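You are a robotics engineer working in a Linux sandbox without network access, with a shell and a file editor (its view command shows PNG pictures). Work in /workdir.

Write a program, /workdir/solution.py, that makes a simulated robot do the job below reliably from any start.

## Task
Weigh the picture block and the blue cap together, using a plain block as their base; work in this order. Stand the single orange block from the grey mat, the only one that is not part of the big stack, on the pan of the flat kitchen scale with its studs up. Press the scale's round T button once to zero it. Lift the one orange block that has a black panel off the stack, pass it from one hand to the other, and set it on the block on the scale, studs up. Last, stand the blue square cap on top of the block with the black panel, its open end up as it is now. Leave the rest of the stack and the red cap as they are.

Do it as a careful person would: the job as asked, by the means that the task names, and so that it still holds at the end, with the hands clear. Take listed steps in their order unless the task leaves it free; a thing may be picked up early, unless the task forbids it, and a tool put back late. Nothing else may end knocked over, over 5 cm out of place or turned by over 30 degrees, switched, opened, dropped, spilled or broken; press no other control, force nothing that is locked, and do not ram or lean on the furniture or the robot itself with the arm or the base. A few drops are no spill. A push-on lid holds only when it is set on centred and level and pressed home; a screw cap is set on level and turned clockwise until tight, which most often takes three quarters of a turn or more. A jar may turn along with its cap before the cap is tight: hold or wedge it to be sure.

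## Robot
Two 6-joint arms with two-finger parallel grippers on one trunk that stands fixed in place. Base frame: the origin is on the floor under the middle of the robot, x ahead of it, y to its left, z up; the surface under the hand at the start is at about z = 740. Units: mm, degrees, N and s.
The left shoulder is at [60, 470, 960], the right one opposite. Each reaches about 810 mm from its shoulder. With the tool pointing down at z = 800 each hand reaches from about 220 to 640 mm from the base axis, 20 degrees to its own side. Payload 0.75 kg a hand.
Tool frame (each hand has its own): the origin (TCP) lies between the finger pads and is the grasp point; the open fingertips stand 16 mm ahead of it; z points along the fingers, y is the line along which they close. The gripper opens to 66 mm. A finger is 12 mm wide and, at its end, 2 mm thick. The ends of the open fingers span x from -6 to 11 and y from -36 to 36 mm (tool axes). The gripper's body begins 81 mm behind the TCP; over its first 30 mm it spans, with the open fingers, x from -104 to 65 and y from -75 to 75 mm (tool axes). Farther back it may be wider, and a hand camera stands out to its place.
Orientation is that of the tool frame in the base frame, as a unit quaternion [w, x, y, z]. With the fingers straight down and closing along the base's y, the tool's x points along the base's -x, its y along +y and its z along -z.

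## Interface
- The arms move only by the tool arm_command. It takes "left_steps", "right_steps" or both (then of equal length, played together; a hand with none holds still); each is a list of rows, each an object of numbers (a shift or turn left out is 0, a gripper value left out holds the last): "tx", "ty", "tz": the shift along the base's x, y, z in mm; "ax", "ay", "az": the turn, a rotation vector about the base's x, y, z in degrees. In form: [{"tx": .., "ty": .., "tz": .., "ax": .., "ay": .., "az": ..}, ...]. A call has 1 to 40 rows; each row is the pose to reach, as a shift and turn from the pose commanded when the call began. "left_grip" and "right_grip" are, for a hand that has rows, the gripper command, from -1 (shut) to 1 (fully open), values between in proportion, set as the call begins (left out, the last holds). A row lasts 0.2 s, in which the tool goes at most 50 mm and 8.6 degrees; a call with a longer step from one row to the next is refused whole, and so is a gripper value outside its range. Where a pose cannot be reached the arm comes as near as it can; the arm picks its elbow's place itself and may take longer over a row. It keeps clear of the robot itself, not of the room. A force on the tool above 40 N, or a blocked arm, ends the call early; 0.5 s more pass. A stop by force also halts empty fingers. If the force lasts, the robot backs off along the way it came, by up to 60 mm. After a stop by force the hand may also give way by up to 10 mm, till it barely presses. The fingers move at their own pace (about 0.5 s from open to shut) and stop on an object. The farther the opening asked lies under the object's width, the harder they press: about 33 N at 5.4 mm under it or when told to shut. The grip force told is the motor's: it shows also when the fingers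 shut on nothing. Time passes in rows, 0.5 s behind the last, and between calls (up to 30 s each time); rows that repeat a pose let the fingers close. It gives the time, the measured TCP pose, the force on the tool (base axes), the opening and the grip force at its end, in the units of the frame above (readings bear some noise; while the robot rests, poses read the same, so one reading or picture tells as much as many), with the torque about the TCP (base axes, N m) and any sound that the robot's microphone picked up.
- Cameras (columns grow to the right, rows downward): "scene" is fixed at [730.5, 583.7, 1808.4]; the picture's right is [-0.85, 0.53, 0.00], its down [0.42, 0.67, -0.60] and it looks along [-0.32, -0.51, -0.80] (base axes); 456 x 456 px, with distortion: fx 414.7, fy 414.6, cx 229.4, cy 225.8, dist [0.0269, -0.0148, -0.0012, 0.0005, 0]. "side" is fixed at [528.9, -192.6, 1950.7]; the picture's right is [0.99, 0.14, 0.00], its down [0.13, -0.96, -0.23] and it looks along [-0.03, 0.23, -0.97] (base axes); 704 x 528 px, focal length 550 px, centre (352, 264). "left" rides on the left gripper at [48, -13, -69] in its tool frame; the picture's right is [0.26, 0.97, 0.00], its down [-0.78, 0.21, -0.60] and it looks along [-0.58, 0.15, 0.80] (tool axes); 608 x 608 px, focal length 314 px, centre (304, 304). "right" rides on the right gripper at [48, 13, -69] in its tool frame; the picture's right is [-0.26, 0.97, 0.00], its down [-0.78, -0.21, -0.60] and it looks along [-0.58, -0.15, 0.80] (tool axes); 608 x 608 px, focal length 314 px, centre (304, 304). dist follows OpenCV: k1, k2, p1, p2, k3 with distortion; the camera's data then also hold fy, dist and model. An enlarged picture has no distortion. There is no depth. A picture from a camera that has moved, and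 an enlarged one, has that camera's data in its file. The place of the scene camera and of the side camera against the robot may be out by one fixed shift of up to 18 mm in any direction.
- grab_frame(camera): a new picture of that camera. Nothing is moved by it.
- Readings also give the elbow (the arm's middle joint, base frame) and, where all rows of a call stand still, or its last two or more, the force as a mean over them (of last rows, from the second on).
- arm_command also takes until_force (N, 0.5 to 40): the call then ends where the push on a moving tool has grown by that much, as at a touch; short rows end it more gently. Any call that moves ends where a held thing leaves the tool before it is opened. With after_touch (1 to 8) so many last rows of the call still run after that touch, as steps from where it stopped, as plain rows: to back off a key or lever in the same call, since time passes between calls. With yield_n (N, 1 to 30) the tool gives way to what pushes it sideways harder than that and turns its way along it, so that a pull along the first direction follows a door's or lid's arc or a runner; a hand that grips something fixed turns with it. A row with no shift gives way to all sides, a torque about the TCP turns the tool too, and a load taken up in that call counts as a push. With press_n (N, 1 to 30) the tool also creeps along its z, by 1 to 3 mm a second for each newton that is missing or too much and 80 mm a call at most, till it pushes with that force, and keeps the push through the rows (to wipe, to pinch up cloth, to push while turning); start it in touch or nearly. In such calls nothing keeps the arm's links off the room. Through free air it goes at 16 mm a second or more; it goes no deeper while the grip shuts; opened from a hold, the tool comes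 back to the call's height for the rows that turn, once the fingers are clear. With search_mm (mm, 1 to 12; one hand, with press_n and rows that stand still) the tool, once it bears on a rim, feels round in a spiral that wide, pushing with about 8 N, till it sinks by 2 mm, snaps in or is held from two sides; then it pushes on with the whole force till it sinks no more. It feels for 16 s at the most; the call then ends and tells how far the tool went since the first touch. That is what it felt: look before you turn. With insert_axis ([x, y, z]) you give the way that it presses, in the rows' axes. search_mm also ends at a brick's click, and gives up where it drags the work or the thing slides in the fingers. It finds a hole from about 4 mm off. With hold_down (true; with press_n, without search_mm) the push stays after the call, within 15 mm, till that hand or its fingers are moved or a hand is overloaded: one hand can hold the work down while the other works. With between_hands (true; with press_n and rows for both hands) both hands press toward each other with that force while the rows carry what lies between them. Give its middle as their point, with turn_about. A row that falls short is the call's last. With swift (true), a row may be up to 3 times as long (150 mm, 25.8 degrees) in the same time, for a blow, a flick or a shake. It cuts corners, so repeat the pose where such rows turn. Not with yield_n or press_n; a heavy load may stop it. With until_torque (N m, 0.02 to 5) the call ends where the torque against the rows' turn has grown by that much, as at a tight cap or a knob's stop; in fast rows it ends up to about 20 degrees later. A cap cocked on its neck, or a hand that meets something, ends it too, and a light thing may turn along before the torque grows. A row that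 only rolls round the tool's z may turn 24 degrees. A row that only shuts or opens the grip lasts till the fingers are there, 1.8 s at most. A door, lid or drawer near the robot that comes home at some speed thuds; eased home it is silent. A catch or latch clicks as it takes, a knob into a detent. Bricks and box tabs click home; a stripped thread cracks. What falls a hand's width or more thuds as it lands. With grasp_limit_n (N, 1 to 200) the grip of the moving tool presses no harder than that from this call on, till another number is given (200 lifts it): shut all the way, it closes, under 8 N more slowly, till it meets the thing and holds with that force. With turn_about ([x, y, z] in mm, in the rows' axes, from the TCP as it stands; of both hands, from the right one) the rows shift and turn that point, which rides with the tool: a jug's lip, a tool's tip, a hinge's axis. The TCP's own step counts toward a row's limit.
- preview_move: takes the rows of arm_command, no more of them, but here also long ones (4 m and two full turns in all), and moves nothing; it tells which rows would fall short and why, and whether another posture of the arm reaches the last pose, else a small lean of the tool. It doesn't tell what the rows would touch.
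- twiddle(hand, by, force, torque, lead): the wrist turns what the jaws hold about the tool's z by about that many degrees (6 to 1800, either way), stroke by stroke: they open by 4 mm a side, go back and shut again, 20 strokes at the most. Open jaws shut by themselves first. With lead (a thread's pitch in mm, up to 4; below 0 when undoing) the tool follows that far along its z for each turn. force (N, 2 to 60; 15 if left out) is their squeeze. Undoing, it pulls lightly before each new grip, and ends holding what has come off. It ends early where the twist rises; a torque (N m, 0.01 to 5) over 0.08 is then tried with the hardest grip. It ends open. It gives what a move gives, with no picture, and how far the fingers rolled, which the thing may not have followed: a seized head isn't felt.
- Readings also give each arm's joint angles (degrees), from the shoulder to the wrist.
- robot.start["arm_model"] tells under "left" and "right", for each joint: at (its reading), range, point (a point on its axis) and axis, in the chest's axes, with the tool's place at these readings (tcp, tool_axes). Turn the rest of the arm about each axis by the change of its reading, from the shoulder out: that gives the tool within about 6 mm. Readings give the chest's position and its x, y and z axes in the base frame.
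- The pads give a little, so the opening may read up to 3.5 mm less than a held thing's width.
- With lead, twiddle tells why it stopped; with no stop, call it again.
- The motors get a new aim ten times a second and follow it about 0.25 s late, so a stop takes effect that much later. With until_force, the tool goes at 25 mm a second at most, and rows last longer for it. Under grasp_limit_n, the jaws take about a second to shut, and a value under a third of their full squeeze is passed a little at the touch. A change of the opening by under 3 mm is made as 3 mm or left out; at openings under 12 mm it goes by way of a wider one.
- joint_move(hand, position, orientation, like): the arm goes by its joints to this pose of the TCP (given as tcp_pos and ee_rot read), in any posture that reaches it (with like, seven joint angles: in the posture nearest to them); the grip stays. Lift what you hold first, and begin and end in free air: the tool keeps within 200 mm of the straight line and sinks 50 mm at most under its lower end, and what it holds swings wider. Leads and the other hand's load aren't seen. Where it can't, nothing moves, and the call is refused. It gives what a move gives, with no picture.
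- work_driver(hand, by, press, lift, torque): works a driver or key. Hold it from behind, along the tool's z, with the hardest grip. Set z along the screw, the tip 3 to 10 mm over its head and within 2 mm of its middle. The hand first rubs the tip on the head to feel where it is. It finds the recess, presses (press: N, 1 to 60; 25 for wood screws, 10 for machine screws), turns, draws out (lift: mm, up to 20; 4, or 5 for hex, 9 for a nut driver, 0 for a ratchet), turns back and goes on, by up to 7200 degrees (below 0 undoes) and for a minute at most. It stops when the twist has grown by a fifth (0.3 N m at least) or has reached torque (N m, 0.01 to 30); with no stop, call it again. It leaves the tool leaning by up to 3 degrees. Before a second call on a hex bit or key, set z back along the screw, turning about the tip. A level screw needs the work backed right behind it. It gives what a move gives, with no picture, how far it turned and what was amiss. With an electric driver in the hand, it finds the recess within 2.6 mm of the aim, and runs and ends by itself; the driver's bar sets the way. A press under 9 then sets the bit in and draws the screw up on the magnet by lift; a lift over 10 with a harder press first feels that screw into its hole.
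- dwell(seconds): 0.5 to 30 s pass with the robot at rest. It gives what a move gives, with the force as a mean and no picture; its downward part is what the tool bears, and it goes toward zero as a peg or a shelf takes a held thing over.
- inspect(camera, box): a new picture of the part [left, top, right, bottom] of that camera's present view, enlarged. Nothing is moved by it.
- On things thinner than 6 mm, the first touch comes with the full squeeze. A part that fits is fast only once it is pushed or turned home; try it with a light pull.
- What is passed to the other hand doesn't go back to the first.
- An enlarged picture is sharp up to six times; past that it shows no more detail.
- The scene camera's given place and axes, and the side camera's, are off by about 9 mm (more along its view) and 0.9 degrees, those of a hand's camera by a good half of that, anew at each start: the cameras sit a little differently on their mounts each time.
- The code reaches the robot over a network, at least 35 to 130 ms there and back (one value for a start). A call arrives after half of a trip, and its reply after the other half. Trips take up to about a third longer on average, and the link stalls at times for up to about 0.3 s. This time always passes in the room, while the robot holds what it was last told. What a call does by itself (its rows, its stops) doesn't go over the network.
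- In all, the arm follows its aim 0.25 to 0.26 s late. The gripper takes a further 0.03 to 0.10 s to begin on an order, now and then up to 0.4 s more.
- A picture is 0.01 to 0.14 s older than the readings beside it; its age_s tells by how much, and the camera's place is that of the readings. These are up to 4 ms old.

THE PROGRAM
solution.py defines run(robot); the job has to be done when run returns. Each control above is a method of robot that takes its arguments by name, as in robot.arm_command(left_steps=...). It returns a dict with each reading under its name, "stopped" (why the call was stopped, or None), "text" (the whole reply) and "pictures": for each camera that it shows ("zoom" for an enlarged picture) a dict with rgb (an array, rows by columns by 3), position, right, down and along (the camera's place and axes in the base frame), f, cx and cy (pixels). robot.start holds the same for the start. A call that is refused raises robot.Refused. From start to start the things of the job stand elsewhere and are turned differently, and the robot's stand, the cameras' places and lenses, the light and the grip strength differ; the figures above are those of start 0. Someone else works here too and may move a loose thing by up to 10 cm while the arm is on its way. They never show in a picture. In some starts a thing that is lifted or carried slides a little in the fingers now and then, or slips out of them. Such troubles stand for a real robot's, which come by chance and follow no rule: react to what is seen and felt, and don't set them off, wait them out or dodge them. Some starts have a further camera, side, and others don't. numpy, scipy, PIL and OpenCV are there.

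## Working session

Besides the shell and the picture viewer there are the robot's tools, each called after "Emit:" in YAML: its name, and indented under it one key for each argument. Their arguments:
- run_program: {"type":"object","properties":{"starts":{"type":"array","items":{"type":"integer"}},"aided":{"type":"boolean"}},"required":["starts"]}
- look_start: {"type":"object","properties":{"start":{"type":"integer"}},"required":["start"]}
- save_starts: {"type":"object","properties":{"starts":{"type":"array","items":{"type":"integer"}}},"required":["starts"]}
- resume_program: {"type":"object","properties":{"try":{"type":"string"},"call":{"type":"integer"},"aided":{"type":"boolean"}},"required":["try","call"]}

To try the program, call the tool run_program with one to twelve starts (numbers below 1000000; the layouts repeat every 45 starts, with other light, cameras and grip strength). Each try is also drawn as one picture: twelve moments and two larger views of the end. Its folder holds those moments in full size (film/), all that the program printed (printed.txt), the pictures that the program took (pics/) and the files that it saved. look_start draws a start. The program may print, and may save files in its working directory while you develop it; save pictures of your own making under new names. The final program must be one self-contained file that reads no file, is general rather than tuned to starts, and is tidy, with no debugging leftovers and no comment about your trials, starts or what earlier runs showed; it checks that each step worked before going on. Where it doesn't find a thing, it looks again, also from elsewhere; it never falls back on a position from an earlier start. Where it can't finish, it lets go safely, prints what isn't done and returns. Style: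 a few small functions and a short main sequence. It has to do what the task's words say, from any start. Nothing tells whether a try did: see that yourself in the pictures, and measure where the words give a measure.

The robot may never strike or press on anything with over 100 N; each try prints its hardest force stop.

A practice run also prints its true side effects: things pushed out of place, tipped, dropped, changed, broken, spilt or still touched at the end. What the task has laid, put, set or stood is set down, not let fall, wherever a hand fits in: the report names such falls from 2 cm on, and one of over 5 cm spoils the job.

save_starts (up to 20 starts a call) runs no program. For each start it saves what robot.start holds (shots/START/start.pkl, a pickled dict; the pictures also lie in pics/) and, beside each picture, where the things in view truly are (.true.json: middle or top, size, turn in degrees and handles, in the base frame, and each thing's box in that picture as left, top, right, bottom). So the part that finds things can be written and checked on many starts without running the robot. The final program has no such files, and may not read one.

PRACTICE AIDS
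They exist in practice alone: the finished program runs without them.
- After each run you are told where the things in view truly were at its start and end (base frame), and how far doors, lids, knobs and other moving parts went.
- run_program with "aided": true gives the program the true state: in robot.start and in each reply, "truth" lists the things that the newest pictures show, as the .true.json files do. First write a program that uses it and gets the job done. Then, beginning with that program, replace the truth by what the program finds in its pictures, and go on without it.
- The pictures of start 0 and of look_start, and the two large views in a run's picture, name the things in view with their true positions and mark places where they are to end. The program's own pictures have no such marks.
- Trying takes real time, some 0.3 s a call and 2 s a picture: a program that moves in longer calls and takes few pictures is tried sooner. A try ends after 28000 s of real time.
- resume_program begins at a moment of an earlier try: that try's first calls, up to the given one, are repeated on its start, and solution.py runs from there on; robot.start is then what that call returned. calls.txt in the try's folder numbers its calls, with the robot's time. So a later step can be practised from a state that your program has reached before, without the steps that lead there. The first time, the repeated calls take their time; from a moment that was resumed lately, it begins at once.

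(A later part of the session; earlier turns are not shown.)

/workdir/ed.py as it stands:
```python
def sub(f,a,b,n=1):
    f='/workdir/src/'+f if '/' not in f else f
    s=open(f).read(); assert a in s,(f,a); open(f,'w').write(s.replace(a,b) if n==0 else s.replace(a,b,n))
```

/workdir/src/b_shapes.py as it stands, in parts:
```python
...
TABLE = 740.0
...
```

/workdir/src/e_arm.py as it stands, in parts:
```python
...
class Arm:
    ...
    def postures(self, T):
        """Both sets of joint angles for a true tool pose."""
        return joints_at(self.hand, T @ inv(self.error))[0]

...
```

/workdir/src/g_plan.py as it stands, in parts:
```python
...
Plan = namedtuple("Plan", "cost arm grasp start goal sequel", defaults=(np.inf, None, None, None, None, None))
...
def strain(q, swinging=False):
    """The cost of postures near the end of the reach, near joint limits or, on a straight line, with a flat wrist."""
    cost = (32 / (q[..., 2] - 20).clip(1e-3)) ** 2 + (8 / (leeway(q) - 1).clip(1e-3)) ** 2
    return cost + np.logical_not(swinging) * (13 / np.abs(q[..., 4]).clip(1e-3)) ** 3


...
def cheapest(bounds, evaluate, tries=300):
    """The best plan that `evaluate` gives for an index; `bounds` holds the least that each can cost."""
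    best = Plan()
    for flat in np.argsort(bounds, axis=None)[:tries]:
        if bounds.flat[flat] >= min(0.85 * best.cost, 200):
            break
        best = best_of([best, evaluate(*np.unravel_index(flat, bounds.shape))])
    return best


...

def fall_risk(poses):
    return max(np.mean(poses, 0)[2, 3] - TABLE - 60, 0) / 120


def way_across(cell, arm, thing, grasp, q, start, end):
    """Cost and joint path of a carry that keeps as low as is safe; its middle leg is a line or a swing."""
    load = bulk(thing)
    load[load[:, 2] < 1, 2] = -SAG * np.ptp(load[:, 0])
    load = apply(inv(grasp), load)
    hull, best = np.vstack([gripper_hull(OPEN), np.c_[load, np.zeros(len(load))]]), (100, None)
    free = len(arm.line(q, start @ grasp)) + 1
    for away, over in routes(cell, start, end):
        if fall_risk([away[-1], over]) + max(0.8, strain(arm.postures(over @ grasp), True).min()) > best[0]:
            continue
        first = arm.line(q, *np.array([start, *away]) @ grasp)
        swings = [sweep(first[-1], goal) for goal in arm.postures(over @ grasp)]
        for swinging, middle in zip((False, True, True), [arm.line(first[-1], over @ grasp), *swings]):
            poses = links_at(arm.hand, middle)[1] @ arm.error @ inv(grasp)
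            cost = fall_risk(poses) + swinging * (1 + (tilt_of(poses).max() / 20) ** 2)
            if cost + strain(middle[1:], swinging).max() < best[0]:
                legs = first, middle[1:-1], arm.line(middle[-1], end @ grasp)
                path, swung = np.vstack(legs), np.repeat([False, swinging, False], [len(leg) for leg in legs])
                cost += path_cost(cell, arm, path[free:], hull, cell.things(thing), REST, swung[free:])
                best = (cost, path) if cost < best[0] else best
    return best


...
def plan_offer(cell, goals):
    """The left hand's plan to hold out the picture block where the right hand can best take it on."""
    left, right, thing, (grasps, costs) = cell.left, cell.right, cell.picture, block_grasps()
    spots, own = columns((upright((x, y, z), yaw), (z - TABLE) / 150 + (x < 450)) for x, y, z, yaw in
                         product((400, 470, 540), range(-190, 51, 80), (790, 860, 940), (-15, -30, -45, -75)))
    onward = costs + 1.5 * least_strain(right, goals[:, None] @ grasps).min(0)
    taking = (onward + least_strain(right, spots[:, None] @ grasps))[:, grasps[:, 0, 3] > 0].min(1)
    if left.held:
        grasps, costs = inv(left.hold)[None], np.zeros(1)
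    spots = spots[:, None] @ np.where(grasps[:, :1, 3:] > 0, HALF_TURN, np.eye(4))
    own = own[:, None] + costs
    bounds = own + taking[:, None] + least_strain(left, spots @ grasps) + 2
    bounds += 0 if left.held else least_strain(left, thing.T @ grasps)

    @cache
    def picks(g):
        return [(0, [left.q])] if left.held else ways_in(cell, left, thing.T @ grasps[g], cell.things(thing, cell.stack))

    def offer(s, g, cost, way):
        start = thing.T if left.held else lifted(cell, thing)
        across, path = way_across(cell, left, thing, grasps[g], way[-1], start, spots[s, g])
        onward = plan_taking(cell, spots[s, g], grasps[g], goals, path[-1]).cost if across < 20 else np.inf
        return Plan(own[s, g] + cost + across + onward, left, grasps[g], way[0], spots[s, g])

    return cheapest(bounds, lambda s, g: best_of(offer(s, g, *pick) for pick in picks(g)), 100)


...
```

```bash
cd /workdir && python3 - <<'E'
from ed import sub
sub('g_plan.py','''def fall_risk(poses):
    return max(np.mean(poses, 0)[2, 3] - TABLE - 60, 0) / 120
''','''def fall_risk(poses, start, end):
    """The cost of carrying a thing higher than it has to be."""
    return max(np.mean(poses, 0)[2, 3] - min(end[2, 3], (start + end)[2, 3] / 2) - 20, 0) / 70
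''')
sub('g_plan.py','if fall_risk([away[-1], over]) + max(0.8, strain(arm.postures(over @ grasp), True).min()) > best[0]:','''least = fall_risk([away[-1], over], start, end) + max(0.8, strain(arm.postures(over @ grasp), True).min())
        if least > best[0]:''')
sub('g_plan.py','cost = fall_risk(poses) +','cost = fall_risk(poses, start, end) +')
sub('g_plan.py','(z - TABLE) / 150 + (x < 450)','(z - TABLE) / 50 - 1 + (x < 450)')
sub('g_plan.py','(790, 860, 940), (-15','(790, 840, 900), (-15')
E
(for k in 0 1; do OMP_NUM_THREADS=1 OPENBLAS_NUM_THREADS=1 timeout 500 python3 t13.py $((k*7)) $((k*7+7)) > v/p$k.txt & done; wait); cat v/p0.txt v/p1.txt | tr -s ' '
```

```text
 0 base 3.3 r a70u [10 0] 99 (2s) | press 1.9 r a5u | pass 9.7 l a70u z[159 227 212 188 156 120] [540 -30 840] -75 1.8 r s45u (59s) | cap 3.9 r s45u (6s)
 1 base 4.8 r s60u [10 0] 130 (2s) | press 1.8 l a5u | pass 8.8 l a55u z[158 229 204 103 71 60 50] [ 470 -110 790] -29 4.6 r s60u (17s) | cap 3.5 l a30u (6s)
 2 base 3.3 r s60u [10 0] 119 (2s) | press 1.9 l a5u | pass 8.6 l a70u z[159 228 194 154 109 62] [ 470 -190 790] -75 2.6 r s60u (34s) | cap 6.6 r s0 via (81s)
 3 base 2.0 r s15u [10 0] 109 (3s) | press 2.1 r a5u | pass 7.3 l a70u z[159 228 78 65 63 71 90] [540 -30 840] -75 1.8 r s45u (36s) | cap 3.0 r s30d (16s)
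 4 base 1.1 r s15d [10 0] 109 (2s) | press 2.1 r a5u | pass 8.3 l a70u z[159 228 228 228 203 125] [540 -30 840] -29 3.1 r s60u (67s) | cap 2.7 r s30u (26s)
 5 base 2.5 r s45u [0 0] 109 (2s) | press 2.2 l s15 | pass 9.1 l a70u z[159 229 221 198 160 110] [ 540 -110 840] -75 2.4 r s45u (40s) | cap 8.4 r s45u (71s)
 7 base 4.4 r a70u [10 0] 79 (2s) | press 2.2 l a15d | pass 8.6 l a70u z[159 228 139 65 49 43 48] [ 470 -190 790] -75 3.5 r a70u (3s) | cap 3.3 l s15u (9s)
 8 base 2.1 r s30d [10 0] 109 (3s) | press 2.0 r a5u | pass 8.4 l a70u z[159 229 221 198 160 110] [ 540 -110 840] -75 1.7 r s45u (47s) | cap 3.8 r s30u (10s)
 9 base 2.0 r s30d [10 0] 109 (6s) | press 2.1 r a5u | pass 8.5 l a70u z[159 228 218 197 166 126] [ 540 -110 840] -75 1.7 r s45u (67s) | cap 4.1 r s30u (14s)
10 base 2.7 r s45u [10 0] 119 (2s) | press 1.9 l a5u | pass 8.0 l a55u z[158 229 104 101 107 84 49] [540 -30 790] -75 2.7 r s60u (15s) | cap 5.4 l s45u (5s)
11 base 3.9 r a70u [18 0] 89 (2s) | press 2.2 l a5u | pass 9.4 l a70d z[158 229 154 74 63 52] [470 -30 790] -75 3.7 r a70u (16s) | cap 6.3 l a45u (3s)
12 base 3.4 r s45d [10 13] 130 (3s) | press 9.2 r s35d | pass 7.7 l a70u z[159 228 79 55 43 43] [ 540 -110 790] -75 2.0 r s45u (19s) | cap 4.6 r s45u (2s)
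13 base 7.1 r a70d [10 0] 89 (55s) | press 2.1 l s15 | pass 10.1 l a70u z[159 228 223 207 177 136 100] [ 470 -190 840] -75 3.5 r a70u (12s) | cap 5.4 l s45u (4s)
```

```bash
cd /workdir && python3 - <<'E'
from ed import sub
sub('g_plan.py','''    """The best plan that `evaluate` gives for an index; `bounds` holds the least that each can cost."""
    best = Plan()
    for flat in np.argsort(bounds, axis=None)[:tries]:
        if bounds.flat[flat] >= min(0.85 * best.cost, 200):
            break
''','''    """The best plan that `evaluate` gives for an index; `bounds` holds the least that each can cost.

    The longer the search takes, the more a further plan has to promise."""
    best = Plan()
    for count, flat in enumerate(np.argsort(bounds, axis=None)[:tries]):
        if bounds.flat[flat] + count / 15 >= min(0.85 * best.cost, 200):
            break
''')
E
(for k in 0 1; do OMP_NUM_THREADS=1 OPENBLAS_NUM_THREADS=1 timeout 560 python3 t13.py $((k*15)) $((k*15+15)) > v/p$k.txt & done; wait); cat v/p0.txt v/p1.txt | tr -s ' ' | sed 's/ \[[-0-9 ]*\] [0-9]* (/ (/; s/| press [^|]*//'
```

```text
 0 base 3.3 r a70u (2s) | pass 10.6 l a70u z[159 245 283 290 266 199] [540 -30 790] -75 2.6 r s45u (26s) | cap 4.1 r s30u (4s)
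 1 base 4.8 r s60u (2s) | pass 9.9 l a70u z[159 228 181 133 85 50] [ 470 -110 790] -15 4.8 r s60u (12s) | cap 3.5 l a30u (4s)
 2 base 3.3 r s60u (2s) | pass 9.2 l a70u z[159 228 228 228 229 139] [ 470 -110 790] -29 3.7 r s60u (12s) | cap 6.6 r s0 via (36s)
 3 base 2.0 r s15u (2s) | pass 7.8 l a70u z[159 229 78 55 41 40 49] [ 540 -110 790] -75 1.8 r s30u (12s) | cap 3.5 r s30u (9s)
 4 base 1.1 r s15d (2s) | pass 9.0 l a70u z[159 240 264 268 253 199] [470 -30 790] -75 1.7 r s30u (18s) | cap 3.1 r s30u (12s)
 5 base 2.5 r s45u (2s) | pass 12.0 l a70u z[159 243 276 285 268 235 79] [540 50 790] -75 4.0 r s60d (31s) | cap 8.4 r s45u (71s)
 6 base 1.6 r s15d (3s) | pass 7.8 l a70u z[159 229 78 55 41 40 49] [ 540 -110 790] -75 1.8 r s30u (10s) | cap 3.1 r a30u (8s)
 7 base 4.4 r a70u (2s) | pass 8.6 l a70u z[159 228 139 65 49 43 48] [ 470 -190 790] -75 3.5 r a70u (5s) | cap 3.3 l s15u (3s)
 8 base 2.1 r s30d (3s) | pass 8.7 l a70u z[159 224 198 160 112 60] [ 540 -110 790] -75 1.9 r s30u (13s) | cap 3.8 r s30u (4s)
 9 base 2.0 r s30d (5s) | pass 9.3 l a70u z[159 242 274 284 269 235 79] [540 -30 790] -75 2.0 r s45u (18s) | cap 4.1 r s30u (6s)
10 base 2.7 r s45u (2s) | pass 8.0 l a55u z[158 229 104 101 107 84 49] [540 -30 790] -75 2.7 r s60u (16s) | cap 5.4 l s45u (3s)
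11 base 3.9 r a70u (2s) | pass 11.2 l a70u z[159 228 195 165 138 117 102] [470 -30 840] -75 3.6 r a70u (14s) | cap 6.3 l a45u (3s)
12 base 3.4 r s45d (3s) | pass 7.7 l a70u z[159 228 79 55 43 43] [ 540 -110 790] -75 2.0 r s45u (14s) | cap 4.6 r s45u (1s)
13 base 7.1 r a70d (45s) | pass 10.1 l a70u z[159 228 223 207 177 136 100] [ 470 -190 840] -75 3.5 r a70u (11s) | cap 5.4 l s45u (3s)
14 base 1.7 r s0 (2s) | pass 7.8 l a70u z[159 229 78 55 41 40 49] [ 540 -110 790] -75 1.8 r s30u (11s) | cap 3.5 r s30u (8s)
15 base 1.3 r s30u (2s) | pass 9.4 l a70u z[159 228 79 55 43 43] [ 540 -110 790] -75 1.9 r s30u (20s) | cap 4.1 r a30d (6s)
16 base 2.9 r s60u (2s) | pass 8.0 l a70u z[159 228 199 78 64 49] [ 540 -110 790] -29 4.5 r s60u (10s) | cap 3.2 l a30u (5s)
17 base 1.3 r s15u (2s) | pass 9.3 l a70u z[159 242 274 284 269 235 79] [540 -30 790] -75 2.1 r s45u (19s) | cap 3.6 r s30d (6s)
18 base 2.7 r a70u (2s) | pass 8.7 l a70u z[159 228 79 55 43 43] [ 540 -110 790] -75 2.1 r s30u (14s) | cap 4.2 r a45u (0s)
19 base 2.4 r s45u (2s) | pass 9.2 l a55u z[158 228 103 107 116 90 49] [540 -30 790] -75 2.8 r s60u (7s) | cap 6.6 r a0 via (39s)
20 base 2.8 r s60u (2s) | pass 12.1 l a70u z[159 243 276 285 268 235 79] [540 50 790] -75 4.1 r s60d (34s) | cap 7.2 l a45d (57s)
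21 base 4.3 r a70d (2s) | pass 8.9 l a70u z[159 228 228 228 199 79] [ 470 -110 790] -29 3.3 r s60u (15s) | cap 6.2 r s45u (0s)
22 base 2.9 r s60u (5s) | pass 8.6 l a70u z[159 229 78 55 41 40 49] [ 540 -110 790] -75 2.5 r s45u (14s) | cap 6.6 r a45u (0s)
23 base 1.4 r s0 (1s) | pass 9.0 l a70u z[159 240 264 268 253 199] [470 -30 790] -75 1.7 r s30u (19s) | cap 3.2 r s15u (10s)
24 base 3.5 r a70u (2s) | pass 9.5 l a70u z[159 224 198 160 112 60] [ 540 -110 790] -75 2.6 r s60u (13s) | cap 5.9 l s45u (5s)
25 base 5.6 r s30d via [400. 0.] -90 1.5 l s15d (9s) | pass 14.3 l a55u z[158 228 103 104 112 88 50] [ 470 -110 790] -75 8.3 r a70u (2s) | cap 2.4 l s15u (3s)
26 base 1.3 r s15u (2s) | pass 9.5 l a70u z[159 224 198 160 112 60] [ 540 -110 790] -75 1.9 r s30u (19s) | cap 3.8 r s30d (6s)
27 base 2.4 r s45u (2s) | pass 10.4 l a70u z[159 245 283 290 266 199] [540 -30 790] -75 2.3 r s45u (22s) | cap 6.1 r s45u (1s)
28 base 2.4 r s45u (2s) | pass 9.1 l a55u z[158 228 103 107 116 90 49] [540 -30 790] -75 2.7 r s60u (7s) | cap 6.6 r s0 via (38s)
29 base 2.7 r s60u (2s) | pass 13.2 l a55u z[158 239 270 282 259 194 100] [ 540 -110 790] -75 2.6 r s60u (45s) | cap 7.5 r a0 via (55s)
```

```bash
cd /workdir && wc -l src/*.py && cat mk.sh && cat src/g_plan.py
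```

```text
   70 src/a_geom.py
  135 src/b_shapes.py
  242 src/c_vision.py
  108 src/d_kin.py
  155 src/e_arm.py
  273 src/f_cell.py
  292 src/g_plan.py
  266 src/h_steps.py
 1541 total
#!/bin/bash
cat src/*.py "$@" > solution.py; python3 -c "import solution"
# ---------------------------------------------------------------- planning

HALF_TURN = upright((0, 0, 0), 180)
SAG = 0.1
Plan = namedtuple("Plan", "cost arm grasp start goal sequel", defaults=(np.inf, None, None, None, None, None))


def tip_at(point, heading, lean, roll):
    return aimed(point, heading, lean, roll) @ shift(*-FINGERTIP)


def block_grasps():
    """Tool poses on a block's studs, and their costs: fingers that close along the block hold it more rigidly."""
    grasps = []
    for end, roll in product((-1, 1), (0, 180)):
        for lean, cost in ((70, 1.5), (55, 2.0), (40, 3.0)):
            tool = tip_at((end * (STUD_X - 9), 0, BODY + 10), 90 + 90 * end, lean, roll)
            grasps.append((tool, cost if roll else cost + 1.5))
        for heading, lean in product((-90, 90), (0, 15, 30, 45, 60)):
            tool = tip_at((end * STUD_X, 0, BODY + 9), heading, lean, roll)
            grasps.append((tool, (lean / 60) ** 2 * (1 if roll else 2)))
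    return columns(grasps)


def cap_grasps():
    """Tool poses that pinch one of the cap's walls, and their costs; leaning fingers keep clear of the next wall."""
    grasps = []
    for wall, side, roll in product(range(0, 360, 90), (-1, 1), (0, 180)):
        for lean, ahead, depth in ((0, 0, 22), (15, 0, 22), (30, 10, 20), (45, 20, 15)):
            tool = tip_at(((CAP_SIDE - CAP_WALL) / 2, side * ahead, CAP_HEIGHT - depth), side * 90, lean, roll)
            grasps.append((upright((0, 0, 0), wall) @ tool, (lean / 42) ** 4 + (lean / 60) * (1 if roll else 1.3)))
    return columns(grasps)


def columns(rows):
    return tuple(map(np.array, zip(*rows)))


def approach(tool):
    """Where the hand looks from afar, where it looks again, and the tool pose itself."""
    return [shift(z=up) @ tool @ shift(z=-back) for up, back in ((30, 105), (22, 28), (0, 0))]


def lifted(cell, thing):
    """Where a thing is clear of what it stands on and, in the stack, of the block behind it."""
    in_stack = gap(thing.T, cell.stack.T)[0] < 20
    return thing.hover @ thing.T @ shift(y=-45 * in_stack)


def strain(q, swinging=False):
    """The cost of postures near the end of the reach, near joint limits or, on a straight line, with a flat wrist."""
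    cost = (32 / (q[..., 2] - 20).clip(1e-3)) ** 2 + (8 / (leeway(q) - 1).clip(1e-3)) ** 2
    return cost + np.logical_not(swinging) * (13 / np.abs(q[..., 4]).clip(1e-3)) ** 3


def least_strain(arm, tools):
    """About the least that it costs to be at each tool pose and a little above it."""
    costs = np.maximum(*(strain(joints_at(arm.hand, shift(z=up) @ tools)) for up in (0, 35)))
    return costs.min(1).reshape(np.shape(tools)[:-2])


def crowding(room):
    return (14 / room) ** 2 if room > 1 else np.inf


def path_cost(cell, arm, path, hull, things, other=None, swinging=False):
    cost = strain(path, swinging).max()
    if cost > 100 or np.abs(np.diff(path, axis=0)).max(initial=0) > 25:
        return np.inf
    return cost + crowding(cell.room(arm, path, hull, things, other))


def best_of(plans):
    return min(plans, key=lambda plan: plan.cost, default=Plan())


def cheapest(bounds, evaluate, tries=300):
    """The best plan that `evaluate` gives for an index; `bounds` holds the least that each can cost.

    The longer the search takes, the more a further plan has to promise."""
    best = Plan()
    for count, flat in enumerate(np.argsort(bounds, axis=None)[:tries]):
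        if bounds.flat[flat] + count / 15 >= min(0.85 * best.cost, 200):
            break
        best = best_of([best, evaluate(*np.unravel_index(flat, bounds.shape))])
    return best


def ways_in(cell, arm, tool, things, other=None, width=OPEN):
    """Cost and joint path of the approach to a tool pose, for each posture that makes it."""
    afar, *closer = approach(tool)
    failed = 2 * sum(max(gap(tool, T)) < 12 for T in cell.tried)
    paths = [arm.line(q, *closer) for q in arm.postures(afar)]
    ways = [(failed + path_cost(cell, arm, path, gripper_hull(width), things, other), path) for path in paths]
    return [way for way in ways if way[0] < np.inf]


def routes(cell, start, end):
    """Poses that lead away from a start, and the pose from which to come to an end: the lowest routes first."""
    if gap(start, cell.stack.T)[0] < 120:
        beside = start @ shift(y=-100)
        yield [beside, shift(z=-150) @ beside], end
    for extra in (-np.inf, 0, 45, 90, 140):
        level = max(start[2, 3], end[2, 3]) + extra
        up, over = (shift(z=max(level - T[2, 3], 0)) @ T for T in (start, end))
        yield [up], over


def fall_risk(poses, start, end):
    """The cost of carrying a thing higher than it has to be."""
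    return max(np.mean(poses, 0)[2, 3] - min(end[2, 3], (start + end)[2, 3] / 2) - 20, 0) / 70


def way_across(cell, arm, thing, grasp, q, start, end):
    """Cost and joint path of a carry that keeps as low as is safe; its middle leg is a line or a swing."""
    load = bulk(thing)
    load[load[:, 2] < 1, 2] = -SAG * np.ptp(load[:, 0])
    load = apply(inv(grasp), load)
    hull, best = np.vstack([gripper_hull(OPEN), np.c_[load, np.zeros(len(load))]]), (100, None)
    free = len(arm.line(q, start @ grasp)) + 1
    for away, over in routes(cell, start, end):
        least = fall_risk([away[-1], over], start, end) + max(0.8, strain(arm.postures(over @ grasp), True).min())
        if least > best[0]:
            continue
        first = arm.line(q, *np.array([start, *away]) @ grasp)
        swings = [sweep(first[-1], goal) for goal in arm.postures(over @ grasp)]
        for swinging, middle in zip((False, True, True), [arm.line(first[-1], over @ grasp), *swings]):
            poses = links_at(arm.hand, middle)[1] @ arm.error @ inv(grasp)
            cost = fall_risk(poses, start, end) + swinging * (1 + (tilt_of(poses).max() / 20) ** 2)
            if cost + strain(middle[1:], swinging).max() < best[0]:
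                legs = first, middle[1:-1], arm.line(middle[-1], end @ grasp)
                path, swung = np.vstack(legs), np.repeat([False, swinging, False], [len(leg) for leg in legs])
                cost += path_cost(cell, arm, path[free:], hull, cell.things(thing), REST, swung[free:])
                best = (cost, path) if cost < best[0] else best
    return best


def delivery_cost(cell, arm, thing, grasp, q, start, goal):
    """The cost of carrying a thing from a free pose, setting it down at its goal and backing off."""
    cost, path = way_across(cell, arm, thing, grasp, q, start, thing.hover @ goal)
    if path is None:
        return np.inf
    path = arm.line(path[-1], *approach(goal @ grasp)[::-1])
    return cost / 2 + path_cost(cell, arm, path, gripper_hull(OPEN), cell.things(thing), REST)


def plan_move(cell, arms, thing, grasps, goals, start, other=None):
    """The best hand, grasp and goal for moving a thing; grasps and goals come with costs of their own."""
    (grasps, grasp_costs), (goals, goal_costs) = grasps, goals
    own = np.add.outer(grasp_costs, goal_costs)
    bounds = np.array([own + least_strain(arm, start @ grasps)[:, None]
                       + 1.5 * least_strain(arm, goals @ grasps[:, None]) + 0.5 for arm in arms])

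    def deliver(arm, g, cost, path, k):
        cost += delivery_cost(cell, arm, thing, grasps[g], path[-1], thing.hover @ start, goals[k])
        return Plan(own[g, k] + cost, arm, grasps[g], path[0], goals[k])

    def evaluate(a, g):
        return best_of(cheapest(bounds[a, g] + cost, partial(deliver, arms[a], g, cost, path), 6)
                       for cost, path in ways_in(cell, arms[a], start @ grasps[g], cell.things(thing), other))

    return cheapest(bounds.min(-1), evaluate)


def plan_delivery(cell, arm, goals):
    """The best goal for the thing that a hand holds."""
    (goals, costs), grasp = goals, inv(arm.hold)

    def evaluate(k):
        return Plan(costs[k] + delivery_cost(cell, arm, arm.held, grasp, arm.q, arm.held.T, goals[k]), arm, goal=goals[k])

    return cheapest(costs + 1.5 * least_strain(arm, goals @ grasp), evaluate, 30)


def plan_relay(cell, arms, thing, grasps, goals):
    """Like plan_move, but by way of a free spot on the table where that is much easier."""
    direct = plan_move(cell, arms, thing, grasps, goals, thing.T)
    if direct.cost < 7:
        return direct
    spots = free_spots(cell, thing)
    first, second = (np.min([grasps[1] + least_strain(arm, spots[:, None] @ grasps[0])
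                             + (costs[:, None] + least_strain(arm, ends[:, None] @ grasps[0])).min(0)
                             for arm in arms], axis=(0, 2)) for ends, costs in ((thing.T[None], np.zeros(1)), goals))

    def evaluate(k):
        there = plan_move(cell, arms, thing, grasps, (spots[k:k + 1], [0]), thing.T)
        on = plan_move(cell, arms, thing, grasps, goals, spots[k]) if there.arm else there
        return there._replace(cost=3 + there.cost / 2 + on.cost, sequel=on)

    return best_of([direct, cheapest(3 + first / 2 + second, evaluate, 8)])


def free_spots(cell, thing):
    """Poses on the table where a thing has room."""
    spots = [upright((x, y, TABLE), yaw) for x, y, yaw in
             product(range(250, 600, 75), range(-360, 100, 40), range(0, 360, 30))]
    return np.array([T for T in spots if room_at(cell, thing, T) > 35])


def press_options(cell):
    """Ways to press the T button with shut fingers, the easiest first, each with the balls that the hand sweeps."""
    tools, own = columns((tip_at(BUTTON, heading, lean, roll), (lean / 35) ** 2) for heading, lean, roll in
                         product(range(-120, 121, 30), (5, 15, 25, 35), range(0, 360, 30)))
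    things, hull, options = cell.things(cell.scale, cell.base), gripper_hull(0.0), []
    for arm in (cell.left, cell.right):
        costs = own + least_strain(arm, cell.scale.T @ tools)
        for tool, cost in zip(tools[costs < 4], costs[costs < 4]):
            balls = np.vstack([apply(T, hull[:, :3]) for T in approach(cell.scale.T @ tool)]), np.tile(hull[:, 3], 3)
            options.append((Plan(cost + crowding(clearance(*balls, things)), arm, tool), balls))
    return sorted(options, key=lambda option: option[0].cost)[:100]


def press_costs(options, base):
    return np.array([plan.cost + crowding(clearance(*balls, [base])) for plan, balls in options])


def plan_press(cell):
    """The best hand and tool pose for the T button."""
    options = press_options(cell)
    costs = press_costs(options, cell.base)

    def evaluate(k):
        plan = options[k][0]
        ways = ways_in(cell, plan.arm, cell.scale.T @ plan.grasp, cell.things(cell.scale), width=0.0)
        return best_of(plan._replace(cost=costs[k] + cost, start=path[0]) for cost, path in ways)

    return cheapest(costs, evaluate)


def base_goals(cell):
    """Poses of the plain block on the pan, costed by how well the button and the block's top can then be reached."""
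    (grasps, grasp_costs), options, goals = block_grasps(), press_options(cell), []
    for x, y, yaw in product((0, 10, 18), (-26, -13, 0, 13), range(70, 131, 10)):
        T = cell.scale.T @ upright(np.add(PAN, (x, y, 0)), yaw)
        cost = (x / 20) ** 2 + (y / 15) ** 2 + ((yaw - 90) / 40) ** 2
        cost += crowding(room_at(cell, cell.base, T, cell.scale))
        cost += press_costs(options, Thing("block", cell.base.shape, T)).min(initial=50)
        cost += (grasp_costs + least_strain(cell.right, T @ shift(z=STUD_TOP) @ grasps)).min()
        goals += [(T, cost), (T @ HALF_TURN, cost)]
    goals, costs = columns(goals)
    return goals, costs - costs.min(initial=100)


def plan_offer(cell, goals):
    """The left hand's plan to hold out the picture block where the right hand can best take it on."""
    left, right, thing, (grasps, costs) = cell.left, cell.right, cell.picture, block_grasps()
    spots, own = columns((upright((x, y, z), yaw), (z - TABLE) / 50 - 1 + (x < 450)) for x, y, z, yaw in
                         product((400, 470, 540), range(-190, 51, 80), (790, 840, 900), (-15, -30, -45, -75)))
    onward = costs + 1.5 * least_strain(right, goals[:, None] @ grasps).min(0)
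    taking = (onward + least_strain(right, spots[:, None] @ grasps))[:, grasps[:, 0, 3] > 0].min(1)
    if left.held:
        grasps, costs = inv(left.hold)[None], np.zeros(1)
    spots = spots[:, None] @ np.where(grasps[:, :1, 3:] > 0, HALF_TURN, np.eye(4))
    own = own[:, None] + costs
    bounds = own + taking[:, None] + least_strain(left, spots @ grasps) + 2
    bounds += 0 if left.held else least_strain(left, thing.T @ grasps)

    @cache
    def picks(g):
        return [(0, [left.q])] if left.held else ways_in(cell, left, thing.T @ grasps[g], cell.things(thing, cell.stack))

    def offer(s, g, cost, way):
        start = thing.T if left.held else lifted(cell, thing)
        across, path = way_across(cell, left, thing, grasps[g], way[-1], start, spots[s, g])
        onward = plan_taking(cell, spots[s, g], grasps[g], goals, path[-1]).cost if across < 20 else np.inf
        return Plan(own[s, g] + cost + across + onward, left, grasps[g], way[0], spots[s, g])

    return cheapest(bounds, lambda s, g: best_of(offer(s, g, *pick) for pick in picks(g)), 100)


def plan_taking(cell, spot, offered, goals, giver=None):
    """The right hand's plan to take the picture block by its free stud and to set it down."""
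    grasps, costs = block_grasps()
    free = grasps[:, 0, 3] * offered[0, 3] < 0
    return plan_move(cell, [cell.right], cell.picture, (grasps[free], costs[free]), (goals, np.zeros(len(goals))),
                     spot, giver)


def plan_witness(cell, arm, point):
    """A posture from which a free hand's camera has a clear view of a point."""
    tools, own = columns((aimed(point, heading, lean, 180) @ shift(x=85, z=-distance), (90 - lean) / 30)
                         for heading, lean, distance in product(range(-150, 151, 15), (45, 60, 75, 90), (200, 260)))
    hull = np.vstack([gripper_hull(OPEN), [(20, 0, 40, 25), (0, 0, 70, 25)]])
    postures = joints_at(arm.hand, tools)

    def evaluate(k, branch):
        q = postures[k, branch]
        return Plan(own[k] + strain(q) + 9 * crowding(cell.room(arm, q, hull, cell.things())), arm, start=q)

    return cheapest(own[:, None] + strain(postures), evaluate)
```

```bash
cd /workdir && cat src/h_steps.py && cat x_dev.py
```

```text
# ---------------------------------------------------------------- handling things

STUD_GRIP = 52.0


def reach(cell, plan, things):
    """Brings the hand to just before a pose on the first of the things, looking twice on the way."""
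    if not plan.arm:
        raise Setback(f"no hand can get at the {things[0].name}")
    arm = plan.arm
    cell.tried.append(things[0].T @ plan.grasp)
    cell.travel(arm, plan.start)
    for span, tolerance in ((30, 2), (12, 1)):
        sight(cell, arm, things, span)
        arm.settle(approach(things[0].T @ plan.grasp)[1], tolerance)


def take(cell, plan, thing, *landmarks):
    """Grips a thing as planned."""
    arm = plan.arm
    note("plan", thing, plan.cost, arm and arm.hand, plan.start, arm and plan.goal[:3, 3], bool(plan.sequel))
    reach(cell, plan, [thing, *landmarks])
    arm.settle(thing.T @ plan.grasp, 1.5, mm=10)
    hold = inv(arm.T) @ thing.T
    miss = step_between(thing.T @ plan.grasp, arm.T)
    arm.open(0.0)
    note("gripped", arm.width, arm.reading("grasp_force"), miss, step_between(thing.T @ plan.grasp, arm.T))
    if abs(arm.width - (7 if thing is cell.cap else STUD_GRIP)) > 4:
        raise Setback(f"the fingers missed the {thing.name}")
    arm.held, arm.hold, arm.held_width = thing, hold, arm.width


def lift(cell, arm):
    arm.held.haunts.append(arm.held.T)
    clear = lifted(cell, arm.held) @ inv(arm.hold)
    arm.glide(shift(z=32) @ arm.T, mm=8)
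    arm.glide(clear)


def carry(cell, arm, end):
    cost, path = way_across(cell, arm, arm.held, inv(arm.hold), arm.q, arm.held.T, end)
    if path is None:
        raise Setback(f"there is no way to carry the {arm.held.name}")
    note("carry", cost, path[0], path[-1], np.abs(path[:, 4]).min(), "z", (links_at(arm.hand, path)[1] @ arm.error @ arm.hold)[::len(path) // 7 + 1, 2, 3].astype(int) - 740)
    arm.follow(sweep(*path, degrees=2.5))


def release(arm):
    """Opens the hand and backs it out the way it came in."""
    arm.open()
    arm.glide(*approach(arm.T)[1::-1])


def post_witness(cell, arm, point):
    """Brings a free hand to where its camera sees a point."""
    plan = plan_witness(cell, arm, point)
    note("witness", plan.cost, plan.start)
    if plan.arm:
        cell.travel(arm, plan.start)
    return plan.arm


def line_up(cell, arm, target, supports, witness, tolerance=1.5):
    """Moves the held thing until it is seen at the target."""
    thing = arm.held
    for _ in range(4):
        watch(cell, thing, supports, witness, arm)
        near_truth(cell.robot, thing)
        distance, angle = gap(thing.T, target)
        if distance < 1.7 * tolerance and angle < tolerance:
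            return
        arm.settle(target @ inv(arm.hold))


def set_down(cell, arm, goal, supports):
    """Carries the held thing to its goal and lets go once it is seen to stand there."""
    thing = arm.held
    thing.haunts.append(goal)
    carry(cell, arm, thing.hover @ goal)
    witness = post_witness(cell, cell.other(arm), goal[:3, 3]) if supports else None
    line_up(cell, arm, shift(z=38 if thing is cell.picture else 25) @ goal, supports, witness)
    for depth in range(5, 24, 6):
        arm.glide(shift(z=-depth) @ goal @ inv(arm.hold), mm=6)
        note("down", step_between(goal, thing.T), arm.reading("wrist_force"))
        if thing.T[2, 3] > goal[2, 3] - depth + 3:
            break
    watch(cell, thing, supports, witness, arm)
    near_truth(cell.robot, thing)
    if thing.T[2, 3] - goal[2, 3] > (8 if witness else 20):
        raise Setback(f"the {thing.name} does not sit down")
    release(arm)
    thing.T = upright((*thing.T[:2, 3], goal[2, 3]), yaw_of(thing.T))
    watch(cell, thing, supports, witness)
    near_truth(cell.robot, thing)
    cell.park(cell.other(arm))
    cell.park(arm)
    watch(cell, thing, supports)
    near_truth(cell.robot, thing)


def stands_at(cell, thing, goals):
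    return thing in cell.loose_things() and any(max(gap(goal, thing.T)) < 10 for goal in goals[0])


def move(cell, arms, thing, grasps, goals, supports):
    """Moves a thing to one of its goals, by way of the table if no one hand reaches both places."""
    for _ in range(4):
        if stands_at(cell, thing, goals):
            return
        holder = next((arm for arm in (cell.left, cell.right) if arm.held), None)
        if holder:
            plan = plan_delivery(cell, holder, goals) if holder.held is thing else Plan()
        else:
            plan = plan_relay(cell, arms, thing, grasps, goals)
            take(cell, plan, thing)
            lift(cell, plan.arm)
        if plan.arm:
            set_down(cell, plan.arm, plan.goal, [] if plan.sequel else supports)
        else:
            put_aside(cell, holder)
    raise Setback(f"the {thing.name} does not stand where it should")


def put_aside(cell, arm):
    """Sets what a hand holds on a free spot of the table."""
    spots = free_spots(cell, arm.held)
    plan = plan_delivery(cell, arm, (spots, norm(spots[:, :3, 3] - arm.held.T[:3, 3], axis=1) / 100))
    if not plan.arm:
        raise Setback(f"there is no room for the {arm.held.name}")
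    set_down(cell, arm, plan.goal, [])


def back_off(cell):
    """Takes both hands clear of things after a setback; what they hold stays in them."""
    for arm in sorted((cell.left, cell.right), key=lambda arm: arm.held is not None):
        if arm.held:
            arm.glide(shift(z=30) @ arm.T, mm=10)
        elif np.abs(arm.q - REST).max() > 10:
            arm.open()
            if cell.room(arm, arm.q, gripper_hull(OPEN), cell.things()) < 35:
                release(arm)
            cell.park(arm)


# ---------------------------------------------------------------- the job

def base_stands(cell):
    on_pan = gap(cell.scale.T @ shift(*PAN), cell.base.T)[0] < 40
    return on_pan and (cell.zeroed or stands_at(cell, cell.base, base_goals(cell)))


def stand_base(cell):
    move(cell, [cell.left, cell.right], cell.base, block_grasps(), base_goals(cell), [cell.scale])


def zero_scale(cell):
    """Presses the T button, a little deeper each time, until it clicks."""
    plan = plan_press(cell)
    note("plan", plan.cost, plan.start)
    if plan.arm:
        plan.arm.open(0.0)
    reach(cell, plan, [cell.scale])
    arm, tool, clicks = plan.arm, cell.scale.T @ plan.grasp, cell.clicks
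    arm.settle(shift(z=16) @ tool, mm=10)
    arm.glide(shift(z=6) @ tool, mm=5)
    for _ in range(8):
        cell.zeroed = cell.clicks > clicks
        note("press", step_between(tool, arm.T), arm.reading("wrist_force"), cell.zeroed)
        arm.glide(shift(z=-3) @ arm.T, mm=5)
        if cell.zeroed:
            break
    cell.zeroed = cell.clicks > clicks
    arm.glide(shift(z=20) @ arm.T, *approach(tool)[1::-1])
    sight(cell, arm, [cell.scale])
    cell.park(arm)
    arm.open()
    if not cell.zeroed:
        raise Setback("the T button did not click")


def picture_goals(cell):
    return columns((cell.base.T @ upright((0, 0, BODY), yaw), 0) for yaw in (0, 180))


def pass_picture(cell):
    """The left hand lifts the picture block and the right hand takes it over."""
    left, thing, goals = cell.left, cell.picture, picture_goals(cell)[0]
    offer = plan_offer(cell, goals)
    if not left.held:
        take(cell, offer, thing, *[cell.stack] * int(gap(thing.T, cell.stack.T)[0] < 20))
        lift(cell, left)
    elif not offer.arm:
        put_aside(cell, left)
        raise Setback("the left hand needs another hold on the picture block")
    carry(cell, left, offer.goal)
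    line_up(cell, left, offer.goal, [], None, 4)
    take(cell, plan_taking(cell, thing.T, inv(left.hold), goals), thing)
    cell.passed = True
    release(left)
    cell.park(left)


def picture_stands(cell):
    return stands_at(cell, cell.picture, picture_goals(cell))


def stand_picture(cell):
    if not cell.passed:
        pass_picture(cell)
    move(cell, [cell.right], cell.picture, block_grasps(), picture_goals(cell), [cell.base, cell.scale])


def cap_goals(cell):
    return columns((cell.picture.T @ upright((0, 0, STUD_TOP), yaw), 0) for yaw in range(0, 360, 15))


def cap_stands(cell):
    return stands_at(cell, cell.cap, cap_goals(cell))


def stand_cap(cell):
    supports = [cell.picture, cell.base, cell.scale]
    move(cell, [cell.left, cell.right], cell.cap, cap_grasps(), cap_goals(cell), supports)


def let_go(cell):
    """Ends safely: what a hand still holds goes to a free spot, or else straight down until it touches."""
    for arm in (cell.left, cell.right):
        with suppress(Setback, cell.robot.Refused):
            if arm.held:
                put_aside(cell, arm)
        with suppress(Setback, cell.robot.Refused):
            if arm.held:
                depths = np.linspace(0, TABLE - arm.held.T[2, 3] - 5, 40)
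                arm.command([(0, 0, z, 0, 0, 0) for z in depths], until_force=15)
        arm.held = None
    with suppress(Setback, cell.robot.Refused):
        back_off(cell)


Step = namedtuple("Step", "name is_done work")
JOB = [Step("standing the plain block on the scale", base_stands, stand_base),
       Step("zeroing the scale", lambda cell: cell.zeroed, zero_scale),
       Step("passing the picture block on to the plain block", picture_stands, stand_picture),
       Step("standing the blue cap on top", cap_stands, stand_cap)]
ROUNDS = 18


def run(robot):
    """Clears the hands, looks, and works on the first step that is not done, until all are."""
    cell, undone = Cell(robot), JOB
    CELL[0] = cell
    for _ in range(ROUNDS):
        try:
            back_off(cell)
            survey(cell)
            undone = list(dropwhile(lambda step: step.is_done(cell), JOB))
            if not undone:
                return
            note("STEP", undone[0].name)
            undone[0].work(cell)
        except (Setback, robot.Refused) as setback:
            note("SETBACK", setback, true_brief(cell.robot))
            print("Setback:", setback)
    let_go(cell)
    print("Not done:", "; ".join(step.name for step in undone))
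import pickle,os
np.set_printoptions(precision=1,suppress=True,linewidth=200,legacy='1.25')
_n=[0];_log=open('log.txt','w');CELL=[None]
def overlay(view,things,scene=()):
    im=np.ascontiguousarray((view.rgb[:,:,::-1]).clip(0,255).astype(np.uint8))
    scene=list(things)+[t for t in scene if t not in things]
    for t in things:
        m=match_edges(t,view,scene,3,False)
        if m is None: continue
        e,n=edge_errors(t,view,m)[:2]
        for p,ok in zip(view.project(apply(t.T,m[0]))[0],m[3]&(abs(e)<.8+n)):
            cv2.circle(im,tuple(np.rint(p*16).astype(int)),24,(0,255,0) if ok else (255,0,255),-1,cv2.LINE_AA,4)
    return im
def fmt(a):
    if isinstance(a,(float,np.floating)): return '%.2f'%a
    if isinstance(a,(list,tuple)): return '('+' '.join(fmt(x) for x in a)+')'
    if isinstance(a,Thing): return a.name
    return str(a)
def note(tag,*a):
    if a and isinstance(a[0],(View,list)) and len(a)>2 and isinstance(a[2],Cell):
        views=a[0] if isinstance(a[0],list) else [a[0]]
        for v in views:
            _n[0]+=1;im=overlay(v,a[1],a[2].things());cv2.putText(im,'%d %s %s'%(_n[0],tag,v.camera),(5,20),0,.7,(255,255,0),2)
            cv2.imwrite('ov%03d.jpg'%_n[0],im)
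        tag+=' #%d %s'%(_n[0],a[1][0].name);a=a[3:]
    print('%5.1f'%CELL[0].readings['time'] if CELL[0] else '',tag,*map(fmt,a),file=_log,flush=True)
def true_things(robot):
    if 'truth' not in robot.start: return []
    return robot.grab_frame(camera='side' if 'side' in robot.start['pictures'] else 'scene').get('truth',[])
def near_truth(robot,thing):
    ts=[t for t in true_things(robot) if 'centre' in t and t['name'] in('block','star block','cap marker')]
    if not ts: return
    c=thing.middle;t=min(ts,key=lambda t:norm(np.array(t['centre'])-c))
    note('truth',thing.name,t['centre'],t['yaw'],'tilt',t.get('tilt'),'| est',apply(thing.T,(0,0,63.5 if 'block' in thing.name else 47)),yaw_of(thing.T),tilt_of(thing.T))
def true_brief(robot):
    return [(t['name'],t['centre'],t['yaw'],t.get('tilt')) for t in true_things(robot) if 'centre' in t and t['name'] in('block','star block','cap marker','scale')]
_run=run
def run(robot):
    import traceback,time
    t0=time.process_time()
    try: _run(robot)
    except Exception: note('CRASH',traceback.format_exc());print('CRASH',traceback.format_exc()[-300:])
    note('cpu',time.process_time()-t0)
_note=note;_seen=[]
class Enough(Exception): pass
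def note(tag,*a):
    _note(tag,*a)
    if tag=='SETBACK':
        _seen.append(str(a[0]))
        if 'slipped' not in _seen[-1] and _seen.count(_seen[-1])>=3: raise Enough()
```

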